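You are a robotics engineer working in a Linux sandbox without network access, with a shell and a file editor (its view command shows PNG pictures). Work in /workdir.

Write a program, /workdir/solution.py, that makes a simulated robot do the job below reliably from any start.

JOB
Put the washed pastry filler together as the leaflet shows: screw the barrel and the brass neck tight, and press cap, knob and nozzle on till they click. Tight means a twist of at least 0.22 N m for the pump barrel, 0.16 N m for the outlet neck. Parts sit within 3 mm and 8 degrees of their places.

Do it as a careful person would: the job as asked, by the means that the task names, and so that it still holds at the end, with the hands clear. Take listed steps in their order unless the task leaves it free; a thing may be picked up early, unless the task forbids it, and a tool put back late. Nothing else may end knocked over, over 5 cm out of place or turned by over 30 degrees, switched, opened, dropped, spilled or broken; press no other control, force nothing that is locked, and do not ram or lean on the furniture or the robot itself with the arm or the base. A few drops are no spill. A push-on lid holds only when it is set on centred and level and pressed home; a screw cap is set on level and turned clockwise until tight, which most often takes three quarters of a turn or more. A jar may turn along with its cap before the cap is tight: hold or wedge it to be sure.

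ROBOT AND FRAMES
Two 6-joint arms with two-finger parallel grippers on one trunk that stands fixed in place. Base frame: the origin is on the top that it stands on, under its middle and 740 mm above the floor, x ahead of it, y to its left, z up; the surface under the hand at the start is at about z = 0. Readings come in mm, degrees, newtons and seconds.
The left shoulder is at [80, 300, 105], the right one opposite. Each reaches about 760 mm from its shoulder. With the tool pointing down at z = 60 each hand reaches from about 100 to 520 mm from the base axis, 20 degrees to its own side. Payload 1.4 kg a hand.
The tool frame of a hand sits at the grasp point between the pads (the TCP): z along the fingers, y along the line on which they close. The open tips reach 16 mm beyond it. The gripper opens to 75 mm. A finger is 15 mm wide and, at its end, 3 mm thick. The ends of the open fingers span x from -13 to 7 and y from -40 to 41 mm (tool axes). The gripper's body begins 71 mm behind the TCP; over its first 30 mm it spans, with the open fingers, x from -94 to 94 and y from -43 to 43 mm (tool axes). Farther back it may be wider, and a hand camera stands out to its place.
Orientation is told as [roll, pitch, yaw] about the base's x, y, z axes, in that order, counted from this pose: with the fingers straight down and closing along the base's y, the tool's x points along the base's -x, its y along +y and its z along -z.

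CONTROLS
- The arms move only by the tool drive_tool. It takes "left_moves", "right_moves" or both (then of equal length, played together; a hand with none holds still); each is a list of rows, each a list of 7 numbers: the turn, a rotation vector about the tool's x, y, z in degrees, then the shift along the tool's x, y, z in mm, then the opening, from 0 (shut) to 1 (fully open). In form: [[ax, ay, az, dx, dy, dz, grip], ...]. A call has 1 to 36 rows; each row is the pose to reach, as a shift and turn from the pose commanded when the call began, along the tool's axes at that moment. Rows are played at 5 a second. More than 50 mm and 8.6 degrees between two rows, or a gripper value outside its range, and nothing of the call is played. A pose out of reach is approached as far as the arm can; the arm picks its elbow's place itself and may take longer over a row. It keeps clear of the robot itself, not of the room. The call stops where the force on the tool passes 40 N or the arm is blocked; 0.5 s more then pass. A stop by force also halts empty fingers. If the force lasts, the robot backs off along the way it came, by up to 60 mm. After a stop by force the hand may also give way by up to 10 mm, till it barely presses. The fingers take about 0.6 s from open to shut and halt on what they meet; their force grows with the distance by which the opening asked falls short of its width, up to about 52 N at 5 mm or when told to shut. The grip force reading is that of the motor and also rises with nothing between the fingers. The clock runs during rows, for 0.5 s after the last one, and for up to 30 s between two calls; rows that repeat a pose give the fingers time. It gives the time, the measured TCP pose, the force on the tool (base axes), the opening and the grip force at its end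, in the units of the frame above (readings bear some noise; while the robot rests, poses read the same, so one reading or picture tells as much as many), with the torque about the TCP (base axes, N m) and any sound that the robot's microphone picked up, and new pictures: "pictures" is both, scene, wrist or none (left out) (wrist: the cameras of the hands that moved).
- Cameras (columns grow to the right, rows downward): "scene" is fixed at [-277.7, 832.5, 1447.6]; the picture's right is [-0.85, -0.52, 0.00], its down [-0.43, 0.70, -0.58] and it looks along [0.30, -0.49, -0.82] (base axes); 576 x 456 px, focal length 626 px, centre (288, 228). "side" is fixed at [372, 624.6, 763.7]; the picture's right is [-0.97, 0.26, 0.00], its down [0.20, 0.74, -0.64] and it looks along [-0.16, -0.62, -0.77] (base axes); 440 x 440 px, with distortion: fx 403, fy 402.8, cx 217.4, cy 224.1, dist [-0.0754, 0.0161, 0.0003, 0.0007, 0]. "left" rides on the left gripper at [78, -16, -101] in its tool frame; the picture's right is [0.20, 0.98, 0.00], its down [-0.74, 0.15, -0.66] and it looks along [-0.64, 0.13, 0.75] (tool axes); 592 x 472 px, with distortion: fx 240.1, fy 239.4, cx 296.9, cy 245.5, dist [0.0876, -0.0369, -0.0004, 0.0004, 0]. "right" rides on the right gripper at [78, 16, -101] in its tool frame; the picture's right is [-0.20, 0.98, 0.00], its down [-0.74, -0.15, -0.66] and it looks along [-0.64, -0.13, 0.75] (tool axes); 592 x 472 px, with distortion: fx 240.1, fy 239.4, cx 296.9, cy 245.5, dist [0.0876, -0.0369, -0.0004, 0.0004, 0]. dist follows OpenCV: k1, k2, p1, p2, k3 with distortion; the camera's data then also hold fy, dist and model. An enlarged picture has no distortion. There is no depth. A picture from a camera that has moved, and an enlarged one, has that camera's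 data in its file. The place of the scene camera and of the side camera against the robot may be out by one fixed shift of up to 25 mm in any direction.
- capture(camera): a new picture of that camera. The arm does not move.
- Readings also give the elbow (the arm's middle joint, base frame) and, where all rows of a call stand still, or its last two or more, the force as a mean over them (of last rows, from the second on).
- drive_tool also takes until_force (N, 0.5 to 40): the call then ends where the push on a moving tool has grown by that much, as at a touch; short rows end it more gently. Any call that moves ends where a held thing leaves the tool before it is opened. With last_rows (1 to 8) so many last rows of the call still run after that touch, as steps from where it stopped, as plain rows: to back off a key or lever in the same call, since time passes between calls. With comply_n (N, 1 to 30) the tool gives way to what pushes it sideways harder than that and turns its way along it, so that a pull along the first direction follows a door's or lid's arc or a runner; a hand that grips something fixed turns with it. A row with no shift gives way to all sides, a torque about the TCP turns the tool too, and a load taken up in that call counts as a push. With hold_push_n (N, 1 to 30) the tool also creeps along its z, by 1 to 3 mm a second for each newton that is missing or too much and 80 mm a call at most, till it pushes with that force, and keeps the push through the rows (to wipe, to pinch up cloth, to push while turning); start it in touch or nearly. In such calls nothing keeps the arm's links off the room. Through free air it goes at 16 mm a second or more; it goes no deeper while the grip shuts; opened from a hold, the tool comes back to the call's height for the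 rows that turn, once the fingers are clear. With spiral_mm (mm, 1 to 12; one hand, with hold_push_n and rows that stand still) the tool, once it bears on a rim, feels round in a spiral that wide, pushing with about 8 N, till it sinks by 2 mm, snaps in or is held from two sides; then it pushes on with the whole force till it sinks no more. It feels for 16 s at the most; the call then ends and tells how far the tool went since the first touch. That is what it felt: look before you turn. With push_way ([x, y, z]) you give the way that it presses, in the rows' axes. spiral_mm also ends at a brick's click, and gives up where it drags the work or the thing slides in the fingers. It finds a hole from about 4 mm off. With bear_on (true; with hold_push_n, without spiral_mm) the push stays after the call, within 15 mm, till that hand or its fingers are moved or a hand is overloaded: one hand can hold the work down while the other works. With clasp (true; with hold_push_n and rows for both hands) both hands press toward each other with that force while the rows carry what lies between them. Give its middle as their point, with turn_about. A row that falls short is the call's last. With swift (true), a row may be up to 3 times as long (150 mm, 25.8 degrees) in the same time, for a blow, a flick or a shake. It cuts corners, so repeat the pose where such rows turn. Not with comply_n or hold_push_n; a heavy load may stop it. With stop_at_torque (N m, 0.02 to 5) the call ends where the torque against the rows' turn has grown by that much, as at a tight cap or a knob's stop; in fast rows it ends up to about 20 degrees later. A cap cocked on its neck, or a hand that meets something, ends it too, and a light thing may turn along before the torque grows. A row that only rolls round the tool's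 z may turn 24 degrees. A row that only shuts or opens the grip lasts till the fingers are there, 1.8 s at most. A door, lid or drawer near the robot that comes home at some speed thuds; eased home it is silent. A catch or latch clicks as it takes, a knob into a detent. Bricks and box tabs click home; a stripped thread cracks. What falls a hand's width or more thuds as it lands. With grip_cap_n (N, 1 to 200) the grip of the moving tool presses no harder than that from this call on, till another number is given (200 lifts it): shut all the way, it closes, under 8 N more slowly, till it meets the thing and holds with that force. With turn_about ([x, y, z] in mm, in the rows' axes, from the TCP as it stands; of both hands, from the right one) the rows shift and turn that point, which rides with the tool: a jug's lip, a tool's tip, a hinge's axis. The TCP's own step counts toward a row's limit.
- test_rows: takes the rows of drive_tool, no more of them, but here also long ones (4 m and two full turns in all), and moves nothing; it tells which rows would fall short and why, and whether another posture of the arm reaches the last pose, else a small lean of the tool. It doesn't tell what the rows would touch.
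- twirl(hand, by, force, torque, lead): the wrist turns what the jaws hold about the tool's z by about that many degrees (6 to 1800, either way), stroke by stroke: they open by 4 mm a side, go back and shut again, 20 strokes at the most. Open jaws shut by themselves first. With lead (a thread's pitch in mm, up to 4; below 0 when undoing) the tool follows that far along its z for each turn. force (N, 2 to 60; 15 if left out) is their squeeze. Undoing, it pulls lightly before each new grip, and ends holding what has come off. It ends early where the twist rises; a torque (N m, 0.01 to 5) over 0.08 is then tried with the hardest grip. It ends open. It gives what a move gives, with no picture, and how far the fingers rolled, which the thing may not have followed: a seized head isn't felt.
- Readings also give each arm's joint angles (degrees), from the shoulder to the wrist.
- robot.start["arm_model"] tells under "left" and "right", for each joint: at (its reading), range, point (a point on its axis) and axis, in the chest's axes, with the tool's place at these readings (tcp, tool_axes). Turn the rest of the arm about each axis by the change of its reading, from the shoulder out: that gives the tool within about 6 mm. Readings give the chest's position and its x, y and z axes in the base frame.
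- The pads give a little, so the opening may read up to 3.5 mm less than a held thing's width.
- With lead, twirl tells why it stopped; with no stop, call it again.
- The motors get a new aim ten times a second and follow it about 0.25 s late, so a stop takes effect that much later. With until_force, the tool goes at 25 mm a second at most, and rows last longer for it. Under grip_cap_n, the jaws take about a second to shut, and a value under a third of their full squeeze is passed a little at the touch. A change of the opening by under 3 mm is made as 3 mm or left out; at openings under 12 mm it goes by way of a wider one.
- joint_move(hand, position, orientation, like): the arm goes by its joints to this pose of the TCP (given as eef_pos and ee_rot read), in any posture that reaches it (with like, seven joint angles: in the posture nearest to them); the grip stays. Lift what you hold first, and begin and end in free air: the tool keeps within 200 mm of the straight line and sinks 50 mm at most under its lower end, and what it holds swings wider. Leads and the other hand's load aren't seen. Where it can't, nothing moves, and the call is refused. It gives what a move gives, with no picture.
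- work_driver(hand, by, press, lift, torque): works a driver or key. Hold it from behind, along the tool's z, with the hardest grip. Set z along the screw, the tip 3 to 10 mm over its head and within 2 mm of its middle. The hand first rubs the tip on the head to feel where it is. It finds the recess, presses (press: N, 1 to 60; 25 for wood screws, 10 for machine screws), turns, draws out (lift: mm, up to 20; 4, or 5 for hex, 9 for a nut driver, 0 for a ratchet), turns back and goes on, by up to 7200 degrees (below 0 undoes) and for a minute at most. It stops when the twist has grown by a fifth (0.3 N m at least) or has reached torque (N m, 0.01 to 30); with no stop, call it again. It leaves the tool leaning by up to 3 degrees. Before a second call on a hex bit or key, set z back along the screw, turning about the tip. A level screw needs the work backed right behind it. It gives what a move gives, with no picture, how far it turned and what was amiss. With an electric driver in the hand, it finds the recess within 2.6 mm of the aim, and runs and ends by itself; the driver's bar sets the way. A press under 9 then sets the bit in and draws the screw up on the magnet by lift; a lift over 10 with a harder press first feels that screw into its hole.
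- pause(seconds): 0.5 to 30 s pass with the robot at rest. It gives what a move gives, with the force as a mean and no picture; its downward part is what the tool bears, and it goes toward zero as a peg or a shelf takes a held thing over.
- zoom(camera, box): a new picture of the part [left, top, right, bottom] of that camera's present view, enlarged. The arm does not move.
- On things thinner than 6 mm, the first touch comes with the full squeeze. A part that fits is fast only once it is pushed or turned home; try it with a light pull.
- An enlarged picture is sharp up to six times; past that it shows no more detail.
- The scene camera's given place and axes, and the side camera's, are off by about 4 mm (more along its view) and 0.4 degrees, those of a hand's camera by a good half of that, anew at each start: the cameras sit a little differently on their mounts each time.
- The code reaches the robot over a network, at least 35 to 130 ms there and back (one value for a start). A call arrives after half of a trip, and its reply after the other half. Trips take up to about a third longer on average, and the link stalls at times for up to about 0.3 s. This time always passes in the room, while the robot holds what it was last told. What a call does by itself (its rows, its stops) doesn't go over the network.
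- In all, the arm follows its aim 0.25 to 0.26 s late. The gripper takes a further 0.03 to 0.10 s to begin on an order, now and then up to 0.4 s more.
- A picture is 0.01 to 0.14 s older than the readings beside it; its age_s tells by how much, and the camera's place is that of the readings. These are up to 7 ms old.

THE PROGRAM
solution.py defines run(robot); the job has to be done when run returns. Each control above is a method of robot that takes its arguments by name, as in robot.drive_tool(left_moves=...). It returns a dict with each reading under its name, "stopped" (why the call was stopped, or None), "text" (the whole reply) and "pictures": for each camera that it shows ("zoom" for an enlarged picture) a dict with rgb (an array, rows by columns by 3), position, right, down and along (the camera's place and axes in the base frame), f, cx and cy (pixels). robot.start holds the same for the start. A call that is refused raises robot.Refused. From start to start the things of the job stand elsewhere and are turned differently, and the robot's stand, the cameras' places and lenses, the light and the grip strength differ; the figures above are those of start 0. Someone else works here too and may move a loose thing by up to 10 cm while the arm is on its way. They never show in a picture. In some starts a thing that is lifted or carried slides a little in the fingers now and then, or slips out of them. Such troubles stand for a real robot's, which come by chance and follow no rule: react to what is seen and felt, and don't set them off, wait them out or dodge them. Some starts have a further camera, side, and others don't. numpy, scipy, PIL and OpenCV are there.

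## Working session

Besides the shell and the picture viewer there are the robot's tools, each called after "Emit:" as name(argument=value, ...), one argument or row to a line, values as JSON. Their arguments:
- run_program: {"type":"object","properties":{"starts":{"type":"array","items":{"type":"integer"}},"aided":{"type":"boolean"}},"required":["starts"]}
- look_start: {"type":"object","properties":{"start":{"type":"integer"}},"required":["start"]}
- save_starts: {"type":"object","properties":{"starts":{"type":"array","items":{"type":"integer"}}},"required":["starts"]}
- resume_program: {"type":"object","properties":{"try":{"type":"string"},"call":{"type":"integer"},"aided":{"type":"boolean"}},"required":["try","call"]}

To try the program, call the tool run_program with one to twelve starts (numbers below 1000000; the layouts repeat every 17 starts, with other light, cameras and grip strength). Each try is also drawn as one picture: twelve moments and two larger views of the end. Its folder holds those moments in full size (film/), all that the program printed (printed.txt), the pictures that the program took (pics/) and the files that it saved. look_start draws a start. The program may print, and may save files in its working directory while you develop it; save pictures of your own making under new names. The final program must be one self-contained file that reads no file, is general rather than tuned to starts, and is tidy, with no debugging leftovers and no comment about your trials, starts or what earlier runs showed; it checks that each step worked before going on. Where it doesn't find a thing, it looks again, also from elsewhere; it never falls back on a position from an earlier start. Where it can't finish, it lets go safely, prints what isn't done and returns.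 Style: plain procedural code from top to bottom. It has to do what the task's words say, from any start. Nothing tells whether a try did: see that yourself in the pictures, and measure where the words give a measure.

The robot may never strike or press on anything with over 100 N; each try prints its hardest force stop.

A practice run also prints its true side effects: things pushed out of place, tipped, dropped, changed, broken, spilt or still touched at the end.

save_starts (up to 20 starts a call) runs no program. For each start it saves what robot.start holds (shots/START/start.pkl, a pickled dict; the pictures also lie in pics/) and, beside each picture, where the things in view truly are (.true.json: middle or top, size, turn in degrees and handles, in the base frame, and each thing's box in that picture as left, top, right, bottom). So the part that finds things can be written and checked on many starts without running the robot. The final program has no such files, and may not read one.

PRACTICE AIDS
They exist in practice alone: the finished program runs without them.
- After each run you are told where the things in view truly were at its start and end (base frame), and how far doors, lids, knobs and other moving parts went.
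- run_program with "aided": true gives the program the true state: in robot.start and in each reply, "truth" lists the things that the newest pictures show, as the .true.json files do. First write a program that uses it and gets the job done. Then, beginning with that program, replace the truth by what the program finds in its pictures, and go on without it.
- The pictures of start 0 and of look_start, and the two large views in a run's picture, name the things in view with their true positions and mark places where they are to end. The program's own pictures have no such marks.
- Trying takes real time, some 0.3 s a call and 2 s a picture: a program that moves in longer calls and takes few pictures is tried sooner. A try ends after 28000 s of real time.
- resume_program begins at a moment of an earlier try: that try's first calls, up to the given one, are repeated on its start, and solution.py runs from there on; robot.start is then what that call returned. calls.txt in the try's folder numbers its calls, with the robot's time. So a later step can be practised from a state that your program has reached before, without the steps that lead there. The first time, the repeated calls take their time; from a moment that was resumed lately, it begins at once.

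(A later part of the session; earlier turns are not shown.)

```bash
cd /workdir; sed -n 620,1150p solution.py
```

```text
def sample(image, pixels):
    """The values of an image between its pixels."""
    spots = (pixels - 0.5).astype(np.float32).reshape(-1, 2)
    rows = np.resize(spots, (len(spots) // 1000 + 1, 1000, 2))
    out = cv2.remap(image, rows, None, cv2.INTER_LINEAR, borderMode=cv2.BORDER_REPLICATE)
    return out.reshape(-1, *image.shape[2:])[:len(spots)].reshape(pixels.shape[:-1] + image.shape[2:])


def tint(pic, colour):
    """How well each pixel has the colour, from 0 to 1."""
    if pic.colour != colour:
        middle, spread, (dark, bright) = map(np.float32, COLOURS[colour])
        off = np.minimum(length((np.maximum(pic.chroma, -1.6) - middle) / spread), 3)
        light = pic.lab[..., 0]
        pic.colour = colour
        pic.tint = np.clip((light - dark) / 12, 0, 1) * np.clip((bright - light) / 12, 0, 1) / (1 + off ** 12)
    return pic.tint


def hand_shapes(tool, gap):
    sides = [tool @ shift(0, side * gap / 2, 0) for side in (1, -1)]
    return [*zip(FINGERS, sides), *zip(ROOTS, sides), (PALM, tool)]


def own_hand(w, pic):
    """The shapes of the hand that took a picture, and their poses in the camera's frame."""
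    return hand_shapes(inverse(mount_pose(w, pic.arm)), pic.gap)


def blockers_of(w, pic, thing=None):
    """What may hide a thing in a picture: shapes and their poses in the camera's frame."""
    out, back, other = own_hand(w, pic), inverse(pic.pose), other_arm(w, pic.arm)
    if pic.q is pic.arm.q:
        out += hand_shapes(back @ tool_pose(w, other), other.gap)
    return out + [(known.body, back @ place_of(w, known)) for known in placed(w) if known is not thing]


def hidden(blockers, points):
    """Which points, in the camera's frame, are hidden by the blockers."""
    hit = np.zeros(len(points), bool)
    for body, T in blockers:
        middle = carry(T, body.middle)
        in_line = length(np.cross(unit(points), middle)) < body.size
        near = ~hit & in_line & (length(points) > length(middle) - body.size)
        if near.any():
            back = inverse(T)
            hit[near] = hidden_by(body, carry(back, points[near]), back[:3, 3])
    return hit


def shows(pic, blockers, points):
    """Which points of the world a picture shows."""
    local = carry(inverse(pic.pose), points)
    return project(pic.lens, local)[1] & ~hidden(blockers, local)


def visible_edges(pic, body, T, blockers):
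    """The edge points of a shape in a picture, and how a small step of the shape moves them outward."""
    eye = inverse(T)[:3, 3]
    scale = pic.lens.focal[0] / length(eye - body.middle)
    step = max(4 / scale, min(body.size / 25, 5))
    points, tangents, outward, contour = edges_of(body, eye, step)
    pixels, ok = project(pic.lens, carry(T, points))
    ok[ok] = ~hidden(blockers, carry(T, points[ok] + 0.5 * outward[ok]))
    points, pixels = points[ok], pixels[ok]
    slopes = np.stack([project(pic.lens, carry(T, points + 0.01 * axis))[0] - pixels for axis in np.eye(3)], -1) * 100
    normals = unit(np.einsum('nij,nj->ni', slopes, tangents[ok]))[:, ::-1] * [-1, 1]
    pull = np.einsum('ni,nij->nj', normals, slopes)
    sign = np.where((pull * outward[ok]).sum(1) < 0, -1, 1)[:, None]
    return Bag(pixels=pixels, normals=normals * sign, slope=np.c_[pull, np.cross(points, pull) * np.pi / 180] * sign,
               weight=np.where(contour[ok], 1, 0.4), scale=scale, share=min(1, ok.sum() / min(len(ok), 500 / step)))


def edge_marks(pic, edges, reach, colour):
    """The offsets and strengths of the clearest edges along each normal that have the colour on their inner side."""
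    offsets = np.arange(-reach - 3, reach + 4.0)
    spots = edges.pixels[:, None] + offsets[:, None] * edges.normals[:, None]
    aside = 1.5 * edges.normals[:, None, ::-1] * [-1, 1]
    values = (sample(pic.lab, spots - aside) + sample(pic.lab, spots) + sample(pic.lab, spots + aside)) / 3
    change = length(values[:, 3:-1] - values[:, 1:-3])
    before, here, after = change[:, :-2], change[:, 1:-1], change[:, 2:]
    faint = 9 if colour in ('blue', 'steel') else 25
    strength = np.where((here >= before) & (here > after), here * here / (here * here + faint), 0)
    inside = sample(tint(pic, colour), spots[:, :-6] + 0.5 * edges.normals[:, None])
    strength *= np.maximum(0.25 + 0.75 * inside, 0.7 * (colour == 'steel'))
    places = offsets[3:-3] + 0.5 * (before - after) / np.minimum(before - 2 * here + after, -1e-6)
    best = np.argsort(-strength, axis=1)[:, :3 + reach // 10]
    return np.take_along_axis(places, best, 1), np.take_along_axis(strength, best, 1)


def fit(pic, body, colour, T, doubt, blockers, start=None):
    """Lays the edges of a shape that is expected at T, with the covariance doubt, on those of the picture.

    Returns the step from T, the information that the picture gives on it, and how well the edges match."""
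    step = np.zeros(6) if start is None else unscrew(inverse(T) @ start)
    firmness, rng = np.linalg.inv(doubt), np.random.default_rng(0)
    for stage in (0, 1, 2) if start is None else (1, 2):
        edges = visible_edges(pic, body, T @ screw(step), blockers)
        if len(edges.pixels) < 12:
            return Bag(step=step, match=0, share=0, surprise=0)
        J, fine = edges.slope, max(0.6, body.blur * edges.scale)
        spread = np.percentile(np.sqrt(((J @ doubt) * J).sum(1)), 85) if stage == 0 else 2.5 * fine / stage
        places, strength = edge_marks(pic, edges, int(np.clip(2.8 * spread + 2 * fine, 4, 70)), colour)
        moves = np.zeros((1, 6))
        if spread > 3 * fine:
            moves = np.r_[moves, rng.multivariate_normal(np.zeros(6), doubt, int(min(60, 4 * spread / fine)))]
        for blur in np.geomspace(max(fine, 0.45 * spread), fine, 12 if len(moves) > 1 else 5):
            likely = strength * np.exp(-0.5 * ((places - (moves @ J.T)[..., None]) / blur) ** 2)
            share = likely / (likely.sum(-1, keepdims=True) + 0.25) * edges.weight[:, None] / (6 * blur * blur)
            information = (J.T * share.sum(-1)[:, None]) @ J
            pull = (share * places).sum(-1) @ J - firmness @ step
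            moves = np.linalg.solve(information + firmness, pull[..., None])[..., 0]
        misses = (places - (moves @ J.T)[..., None]) / (1.5 * fine)
        match = (strength * np.exp(-0.5 * misses ** 2)).max(-1) @ edges.weight
        best = np.argmax(match - (((moves + step) @ firmness) * (moves + step)).sum(1))
        step = step + moves[best]
        if len(moves) == 1 and np.abs(J @ moves[0]).max() < 2 * fine:
            break
    return Bag(step=step, information=information[best], match=match[best] / edges.weight.sum(), share=edges.share,
               surprise=step @ firmness @ step)


def tool_slopes(w, arm, camera=False):
    """How the tool or the camera moves, in the world, with each unknown of its arm."""
    foot = foot_pose(w, arm)
    frames = chain(arm.q + joint_errors(w, arm, arm.q))
    joints = np.array([sign * adjoint(foot @ frame)[:, 3 + axis] for frame, (axis, sign) in zip(frames, JOINT_AXES)]).T
    mount = camera * adjoint(camera_pose(w, arm))
    return np.c_[joints, adjoint(foot), mount, joints * weight_torques(arm.q), joints, joints]


def expect(w, pic, thing, alone):
    """The pose of a thing in the camera's frame, how it hangs on the unknowns, and its covariance."""
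    slopes = np.zeros((6, len(w.x)))
    slopes[:, thing.slots] = np.eye(6)
    T = place_of(w, thing)
    if not alone:
        pic.pose = camera_pose(w, pic.arm)
        slopes[:, pic.arm.slots] -= adjoint(inverse(T)) @ tool_slopes(w, pic.arm, camera=True)
        if thing.holder:
            slopes[:, thing.holder.slots] += adjoint(inverse(T)) @ tool_slopes(w, thing.holder)
        if thing.fitted:
            slopes[:, w.base.slots] += adjoint(inverse(thing.T))
    noise = about_middle(thing.body, [1.2 if alone else 0.2] * 3 + [12 / thing.body.size] * 3)
    return inverse(pic.pose) @ T, slopes, slopes @ w.P @ slopes.T + noise


def learn(w, slopes, doubt, found):
    """The Kalman update of the arms' unknowns and the things' poses from one fit."""
    link = w.P @ slopes.T
    w.x += link @ np.linalg.solve(doubt, found.step)
    w.P -= link @ np.linalg.solve(np.eye(6) + found.information @ doubt, found.information) @ link.T
    w.P = (w.P + w.P.T) / 2
    for thing in w.things.values():
        if thing.T is not None:
            thing.T = thing.T @ screw(w.x[thing.slots])
        w.x[thing.slots] = 0


def follow(w, pic, thing, least=0.36, alone=False, start=None):
    """Fits a thing in a picture and, if it matches, learns from it: about the thing alone, or about the arms too."""
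    T, slopes, doubt = expect(w, pic, thing, alone)
    found = fit(pic, thing.body, thing.colour, T, doubt, blockers_of(w, pic, thing), start)
    found.in_view = found.share > 0.35
    found.good = found.in_view and found.match > least and found.surprise < 40
    if found.good:
        learn(w, slopes, doubt, found)
        pic.pose = pic.pose if alone else camera_pose(w, pic.arm)
    return found


def seen(w, pic, thing, least=0.27):
    """Says whether a picture shows a part about where it is believed to be, and learns from it if so."""
    return follow(w, pic, thing, least).good


def follow_fingers(w, pic):
    """Learns how the camera sits on the hand from the fingers in its picture."""
    for side in (0, 1):
        hand = own_hand(w, pic)
        body, T = hand.pop(side)
        slopes = np.zeros((6, len(w.x)))
        slopes[:, pic.arm.slots[MOUNT]] = -adjoint(inverse(T))
        doubt = slopes @ w.P @ slopes.T + about_middle(body, [0.2] * 3 + [0.5] * 3)
        found = fit(pic, body, 'dark', T, doubt, hand)
        if found.match > 0.4:
            learn(w, slopes, doubt, found)


# ---------------------------------------------------------------- finding things in pictures

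# A standing barrel mirrors the ground, so that only its upper part shows the colour of steel.
BARREL_TOP = turned([(0, 45), (20.1, 45), (20.1, 75), (0, 75)])
# The heights at which patches of a thing's colour are looked for, where that is not just over the ground.
LEVELS = {'barrel': (25, 81), 'hopper': (40, 90), 'ball': (12, 27)}


def colour_map(w, pic, thing, points, unknown=0.3):
    """How well the picture shows the thing's colour at these points of the world."""
    local = carry(inverse(pic.pose), points.reshape(-1, 3))
    pixels, ok = project(pic.lens, local)
    values = np.full(len(local), unknown, np.float32)
    values[ok] = sample(tint(pic, thing.colour), pixels[ok])
    ok &= values > 0.3
    backdrops = [SHAPES[name] for name in (BOARDS if thing.colour in ('grey', 'steel', 'white') else GROUNDS)]
    others = [(body, T) for body, T in blockers_of(w, pic, thing) if all(body is not back for back in backdrops)]
    # The colour tells nothing where a known thing lies on the same ray, before or behind the point.
    values[np.nonzero(ok)[0][hidden(others, 3 * local[ok])]] = unknown
    return values.reshape(points.shape[:-1])


def stencil(pic, body, T, points):
    """Weights over a grid of points: the mean inside the shape's silhouette less the mean round it."""
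    if body is SHAPES['barrel'] and abs(T[2, 2]) > 0.9:
        body, T = BARREL_TOP, T if T[2, 2] > 0 else upside_down(body, T)
    back = inverse(T)
    eye = carry(back, pic.pose[:3, 3])
    inside = hidden_by(body, 2 * carry(back, points.reshape(-1, 3)) - eye, eye)
    inside = inside.reshape(points.shape[:-1]).astype(np.float32)
    round_it = cv2.dilate(inside, np.ones((5, 5))) - inside
    return inside / max(inside.sum(), 1) - round_it / max(round_it.sum(), 1)


def coarseness(pic, point):
    height = max(pic.pose[2, 3] - point[2], 1)
    return length(pic.pose[:3, 3] - point) ** 2 / pic.lens.focal[0] / height


def best_views(w, pics, point, count):
    """The pictures that show a point largest, with no finger in front of it."""
    pics = sorted(pics, key=lambda pic: coarseness(pic, point))
    return list(islice((pic for pic in pics if shows(pic, own_hand(w, pic), [point])[0]), count))


def seeds(w, thing, pics, spots, radius):
    """Patches near the spots, of the thing's colour and about its size, on which the pictures agree; clearest first."""
    body, spots, out = thing.body, np.array(spots)[:, :2], []
    cell = max(3.5, body.size / 12)
    blur = max(min(body.high[0], 0.4 * body.size) * 0.6, 4.5) / cell
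    centre, half = (spots.min(0) + spots.max(0)) / 2, np.ptp(spots, axis=0).max() / 2 + radius + body.size
    for level in LEVELS.get(thing.kind, [20]):
        points = grid_round(centre, level, cell, int(half / cell))
        maps = np.array([colour_map(w, pic, thing, points, np.nan) for pic in pics])
        values = np.nansum(maps, 0) / (np.isfinite(maps).sum(0) + 0.6)
        blob = cv2.GaussianBlur(values, (0, 0), blur) - cv2.GaussianBlur(values, (0, 0), 3 * blur)
        peaks = (blob > 0.08) & (blob == cv2.dilate(blob, np.ones((int(5 * blur) | 1,) * 2)))
        points = points[peaks]
        free = np.abs(points[:, None, :2] - spots).max(2).min(1) <= radius + 0.3 * body.size
        for other in placed(w):
            if other.name not in GROUNDS:
                margin = 30 if other.name == 'stand' and not thing.tried else 3
                free &= distance_to(other.body, carry(inverse(place_of(w, other)), points)) > margin
        for place in thing.not_at:
            free &= length(points[:, :2] - place[:2]) > 25
        out += zip(blob[peaks][free], points[free])
    return [at for _, at in sorted(out, key=lambda seed: -seed[0])]


def guesses(w, thing, pics, spots, radius):
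    """Resting poses whose silhouettes cover patches of the thing's colour, with their scores, best first."""
    body, cell, out = thing.body, thing.body.size / 9, []
    yaws = range(0, 360, 15 if body.size > 55 else 30)
    rests = [turn(2, yaw) @ turn(1, tilt) for tilt in LOOKS[thing.kind][1]
             for yaw in (yaws if tilt % 180 or body.solids else [0])]
    most = min(30, 6 + 150 // len(rests) + 12 * (thing.kind == 'barrel'))
    for at in seeds(w, thing, pics, spots, radius)[:most]:
        window = grid_round(at, at[2], cell, 22)
        views = [(pic, colour_map(w, pic, thing, window)) for pic in best_views(w, pics, at, 3)]
        for rot in rests if views else ():
            T = at_rest(w, body, at, rot)
            scores = sum(cv2.matchTemplate(values, stencil(pic, body, T, window[8:-8, 8:-8]), cv2.TM_CCORR)
                         for pic, values in views)
            best = np.unravel_index(scores.argmax(), scores.shape)
            out.append((scores[best] / (len(views) + 0.2), at_rest(w, body, at[:2] + (np.array(best) - 8) * cell, rot)))
    return sorted(out, key=lambda guess: -guess[0])


def propped(w, body, T):
    """The pose of a shape that leans on the edge which it covers at T, in a list; an empty one if there is no edge."""
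    middle = carry(T, body.middle)
    feet = carry(T, body.skin[::3]) - middle
    ground = np.array([ground_at(w, middle + foot) for foot in feet])
    if not np.ptp(ground):
        return []
    x_slope, y_slope, level = np.linalg.lstsq(np.c_[feet[:, :2], np.ones(len(feet))], ground, rcond=None)[0]
    lean = screw([0, 0, 2, *np.degrees(np.arctan([1.3 * y_slope, -1.3 * x_slope])), 0])
    return [pose(at=middle + (level - ground_at(w, middle)) * UP) @ lean @ pose(at=-middle) @ T]


def ribs(pics, barrel):
    """How much more ribbed the upper half of a barrel at this pose looks than its lower half."""
    total = 0
    for pic in pics:
        T = inverse(pic.pose) @ barrel
        eye = inverse(T)[:3, 3]
        a, z = np.meshgrid(np.arctan2(eye[1], eye[0]) + np.radians(np.arange(-50, 51, 2)), np.r_[20:33:2, 43:56:2])
        pixels, ok = project(pic.lens, carry(T, np.stack([20 * np.cos(a), 20 * np.sin(a), z], -1).reshape(-1, 3)))
        light = sample(pic.lab, pixels)[:, 0].reshape(a.shape)
        rough = np.median(np.abs(2 * light[:, 3:-3] - light[:, :-6] - light[:, 6:]), 1)
        total += ok.all() * np.log((np.median(rough[7:]) + 0.5) / (np.median(rough[:7]) + 0.5))
    return total


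def along_wall(w, barrel, pics, spots, radius):
    """Poses near the spots in which the barrel may lie along the wall. It is as grey as that, so its ribs must tell."""
    marks = []
    for x in range(-700, 700, 6):
        at = carry(w.base.T, [x, WALL - 20, 20])
        if np.abs(np.array(spots) - at)[:, :2].max(1).min() < radius:
            T = pose(w.base.T[:3, :3], at) @ turn(1, 90) @ pose(at=-barrel.body.middle)
            views = [pic for pic in best_views(w, pics, at, 9) if shows(pic, blockers_of(w, pic, barrel), [at])[0]]
            marks.append((ribs(views[:3], T), T))
    marks.sort(key=lambda pair: pair[0])
    return [T for mark, T in marks[:2] + marks[-2:] if abs(mark) > 0.5]


def agreement(w, thing, pics):
    """Fits the thing in the pictures. Says how well edges and colour agree there, from 0 to about 1."""
    body, total, shares = thing.body, 0, 0
    trust = 0.75 if thing.colour == 'steel' else 0.5
    for pic in pics:
        found = follow(w, pic, thing, 0.25, alone=True)
        if found.in_view:
            at = middle_of(w, thing)
            window = grid_round(at, at[2], body.size / 9, 14)
            cover = (colour_map(w, pic, thing, window) * stencil(pic, body, thing.T, window)).sum()
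            if thing.kind == 'barrel':
                cover = np.clip(abs(ribs([pic], thing.T)) - 0.4, cover, 1)
            mark = (trust * found.match + (1 - trust) * cover) * (1 if found.surprise < 40 else 0.5)
            total, shares = total + found.share * mark, shares + found.share
    return total / (shares + 0.15)


def best_of(w, thing, poses, pics, spread, least):
    """Fits the thing from each pose and believes the best. Returns how well it was seen, or 0 and forgets it."""
    best, best_score = None, least
    for T in poses:
        views = pics if thing.name in FIXTURES else best_views(w, pics, carry(T, thing.body.middle), 4)
        put(w, thing, T, spread)
        agreement(w, thing, views)
        put(w, thing, thing.T, np.divide(spread, 3))
        score = agreement(w, thing, views)
        if score > best_score and all(length(middle_of(w, thing) - place) > 25 for place in thing.not_at):
            best, best_score = thing.T, score
    put(w, thing, best, np.divide(spread, 2.5))
    return 0 if best is None else best_score


def find(w, thing, pics, spots, radius, least=0.35):
    """Looks in the pictures for a thing round some spots of the table. Returns how well it was seen, or 0."""
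    put(w, thing, None)
    body, poses = thing.body, []
    for score, T in guesses(w, thing, pics, spots, radius):
        near = [other for other in poses if length(carry(T, body.middle) - carry(other, body.middle)) < body.size / 2]
        new_turn = all(angle_between(T[:3, :3].T, other[:3, :3].T).max() >= 20 for other in near)
        new_tilt = all(abs(T[2, 2] - other[2, 2]) > 0.1 for other in near)
        if score > 0.15 and len(poses) < 12 and new_turn and (len(near) < 5 or new_tilt):
            poses.append(T)
    if thing is w.base:
        # Its long edges match wherever it is laid along them, and either way round.
        poses += [T @ shift(x, 0, 0) @ turn(2, yaw) for T in poses[:1] for x in range(-70, 71, 35) for yaw in (0, 180)]
    if thing.name in FIXTURES:
        return best_of(w, thing, poses, pics, [10, 10, 8, 3, 3, 6], least)
    if thing.kind == 'barrel':
        board = w.things['pump board']
        if len(spots) > 1 and board.T is not None:
            poses.append(board.T @ shift(*BARREL_HOLDER, 12.5))
        poses += along_wall(w, thing, pics, spots, radius)
    if thing.kind != 'ball':
        poses += [leaning for T in poses[:3] for leaning in propped(w, body, T)]
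    return best_of(w, thing, poses, pics, [4, 4, 5, 11, 11, 25], least)


# ---------------------------------------------------------------- keeping clear

def finger_balls():
    out = []
    for z in (14.5, 10, 5, -1, -7, -14, -23, -34, -48):
        r = np.interp(-z, (-16, 12, 50), (3, 7, 23)) / 2
        back = np.interp(-z, (-16, 12, 32, 48), (-5, -30, -55, -98))
        out += [(x, r, z, r) for x in np.linspace(7 - r, back + r, 4 if z > -20 else 5)]
    return np.array(out)


# Balls that fill a finger and the gripper's body (x, y, z, radius), and the links (after which joint, where, radius).
FINGER_BALLS = finger_balls()
PALM_BALLS = np.array([*product((-5, -25, -45, -65, -83), (-32, -11, 11, 32), [-72], [16]),
                       (-44, 0, -100, 33), (-44, 0, -130, 33), (-82, 0, -92, 19),
                       (0, 0, -112, 16), (25, 0, -112, 18), (50, 0, -112, 22)])
LINK_BALLS = ((1, (0, 0, 90), 45), (1, (0, 0, 180), 45), (2, (0, 0, 0), 50), (2, (70, 0, 55), 40),
              (2, (160, 0, 60), 35), (3, (0, 0, 0), 45), (3, (50, 0, -60), 42), (4, (0, 0, 0), 40))
# The room round both feet that the robot keeps its hands out of, seen from either foot.
FEET = shape([([(0, -64), (78, -64), (78, 80), (0, 80)], (0, y)) for y in (-600, 0, 600)],
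             [np.add(block(46, 117, -64, -14), (0, y, 0)) for y in (-600, 0, 600)])
# Turns of the joints that raise the hand, for ways round what stands between two postures.
DETOURS = [[0, -8, 0, 0, 0, 0], [0, -18, 0, 0, 0, 0], [0, -8, -14, 14, 0, 0], [0, -32, 8, 0, 0, 0],
           [0, -20, -20, 20, 0, 0]]


def hand_balls(arm, gap):
    """The balls that fill the gripper and its camera, in the tool's frame, for one opening or for many."""
    balls = np.r_[FINGER_BALLS, FINGER_BALLS * [1, -1, 1, 1], PALM_BALLS, [[84, arm.mount[1, 3], -106, 25]]]
    sides = np.r_[np.repeat([0.5, -0.5], len(FINGER_BALLS)), np.zeros(len(PALM_BALLS) + 1)]
    return balls + np.multiply.outer(gap, np.outer(sides, [0, 1, 0, 0]))


def link_balls(w, arm, q):
    """The pose of the tool, and the centres and radii of the balls that fill the links."""
    frames = chain(q + joint_errors(w, arm, q))
    foot = foot_pose(w, arm)
    centres = np.concatenate([carry(foot @ frames[link], [at]) for link, at, _ in LINK_BALLS], -2)
    return foot @ frames[-1], centres, np.array([radius for _, _, radius in LINK_BALLS], float)


def room_round(w, centres, radii):
    """For each ball in each set of balls, the smallest gap to the table, the wall and the things."""
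    gaps = centres[..., 2] - radii
    if w.base.T is not None:
        gaps = np.minimum(gaps, before_wall(w, centres) - radii)
    for thing in standing(w):
        T, body = place_of(w, thing), thing.body
        sets, balls = np.nonzero(centres[..., 2] - radii < carry(T, body.skin)[:, 2].max() + 40)
        points, margin = carry(inverse(T), centres[sets, balls]), 40 + radii[balls, None]
        near = ((points > body.low - margin) & (points < body.high + margin)).all(1)
        sets, balls = sets[near], balls[near]
        gaps[sets, balls] = np.minimum(gaps[sets, balls], distance_to(body, points[near]) - radii[balls])
    return gaps


def room_to_itself(q, balls):
    """For each posture, the gap between the hand and the arms' feet, or between its camera and its upper arm."""
    frames = chain(q)
    centres, radii = carry(frames[-1], balls[..., :3]), np.broadcast_to(balls[..., 3], (len(q), balls.shape[-2]))
    camera = carry(inverse(frames[1]), centres[:, -1:])[:, 0]
    gaps = length(camera - np.clip(camera, 0, 264 * UP)) - radii[:, -1] - 42
    tools = frames[-1][:, :2, 3]
    near = length(tools - np.round(tools / 600) * (0, 600)) < 280
    to_feet = distance_to(FEET, centres[near].reshape(-1, 3)).reshape(radii[near].shape) - radii[near]
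    gaps[near] = np.minimum(gaps[near], to_feet.min(1))
    return gaps


def clearance(w, arm, q, gap=None):
    """For each posture, the smallest gap between the arm and everything else, 40 at the most.

    With no opening given, it is for the hand as it is, with what it holds and the other arm where it stands."""
    tools, links, link_radii = link_balls(w, arm, q)
    balls = hand_balls(arm, arm.gap if gap is None else gap)
    gaps = np.minimum(room_to_itself(q, balls), 40)
    if gap is None and arm.load:
        points = carry(arm.load.T, arm.load.body.skin)
        balls = np.r_[balls, np.c_[points, np.zeros(len(points))]]
    centres = np.concatenate([carry(tools, balls[..., :3]), links], 1)
    radii = np.r_[balls.reshape(-1, *balls.shape[-2:])[0, :, 3], link_radii]
    gaps = np.minimum(gaps, room_round(w, centres, radii).min(1))
    if gap is None:
        other = other_arm(w, arm)
        tool, places, sizes = link_balls(w, other, other.q)
        for place, size in (*zip(places, sizes + 10), (carry(tool, [-20, 0, -60]), 125)):
            gaps = np.minimum(gaps, (length(centres[:, ::-2] - place) - radii[::-2]).min(1) - size)
    return gaps


def waypoints(start, goals, step=40, swing=8):
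    """Postures that lead through the goals, with the tool going no more mm and degrees from one to the next."""
    out = []
    for goal in goals:
        count = 1
        while True:
            postures = start + (goal - start) * np.linspace(0, 1, count + 1)[:, None]
            tools = chain(postures)[-1]
            moves = inverse(tools[:-1]) @ tools[1:]
            angles = np.degrees(np.arccos(np.clip((np.trace(moves, axis1=1, axis2=2) - 2) / 2, -1, 1)))
            excess = max(length(moves[:, :3, 3]).max() / step, angles.max() / swing)
            if excess <= 1:
                break
            count = int(count * excess) + 1
        out += list(postures[1:])
        start = goal
    return out


def route(w, arm, goal, margin):
    """Postures that lead to the goal through free air, or None. The margin shrinks toward ends that have less."""
    ends = np.array([arm.q, goal])
    tools, limits = tool_pose(w, arm, ends), np.minimum(clearance(w, arm, ends) - 1.5, margin)

    def free(postures):
        away = length(tool_pose(w, arm, postures)[:, None, :3, 3] - tools[:, :3, 3])
        return clearance(w, arm, postures) > np.minimum((limits + 0.2 * away).min(1), margin)

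    strays = np.random.default_rng(0).normal([0, -12, 0, 0, 0, 0], [20, 14, 18, 25, 25, 25], (30, 6))
    nodes = np.concatenate([np.clip(ends[:, None] + np.r_[DETOURS, strays], LOW + 3, HIGH - 3).reshape(-1, 6),
                            [[q[0], -15, 85, 70, 0, q[5]] for q in ends],
                            *[joints_for(w, arm, shift(0, 0, up) @ tools @ shift(0, 0, -back))
                              for up, back in ((40, 0), (100, 0), (20, 50))]])
    nodes = nodes[joint_room(nodes) > 0]
    nodes = np.r_[ends, nodes[free(nodes)]]
    costs, passed = length((nodes[:, None] - nodes) * [1.5, 1.5, 1, 0.7, 0.5, 0.3]) + 3, set()
    for _ in range(250):
        onward, path = dijkstra(costs, indices=1, return_predecessors=True)[1], [0]
        while path[-1] > 1 or len(path) == 1:
            path.append(onward[path[-1]])
        if path[-1] < 0:
            break
        for a, b in zip(path, path[1:]):
            if (a, b) not in passed and not free(np.array(waypoints(nodes[a], [nodes[b]], 12, 5))).all():
                costs[[a, b]] += 2
                costs[:, [a, b]] += 2
                costs[a, b] = costs[b, a] = np.inf
                break
            passed.add((a, b))
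        else:
            return list(nodes[path[1:]])
    return None


def views_of(w, arm, target, distance, slant=12, floor=0, avoid=()):
    """Postures from which the camera sees the target well, best first, with all of the hand over the floor height.

    Slant is the wanted angle from straight above, and avoid lists directions from the target that are not wanted."""
    rng = np.random.default_rng(0)
    bearing, lean, roll, far, aim = rng.uniform([0, 0, 0, -0.25, 14], [360, 70, 360, 0.7, 32], (14000, 5)).T
    cameras = shift(*target) @ turn(2, bearing) @ turn(1, lean) @ shift(0, 0, distance * np.exp(far))
    cameras = cameras @ turn(0, 180) @ turn(2, roll) @ turn(0, -aim)
    tools = cameras @ inverse(arm.mount)
    q = joints_for(w, arm, tools)
    cost = np.abs(lean - slant) + 70 * np.abs(far) + 0.5 * np.abs(aim - 25)
    cost += 0.12 * length(q - arm.q) + 0.15 * np.abs(q[:, 4])
    for way in avoid:
        cost += 1.5 * np.maximum(35 - angle_between(cameras[:, :3, 3] - target, way), 0)
```

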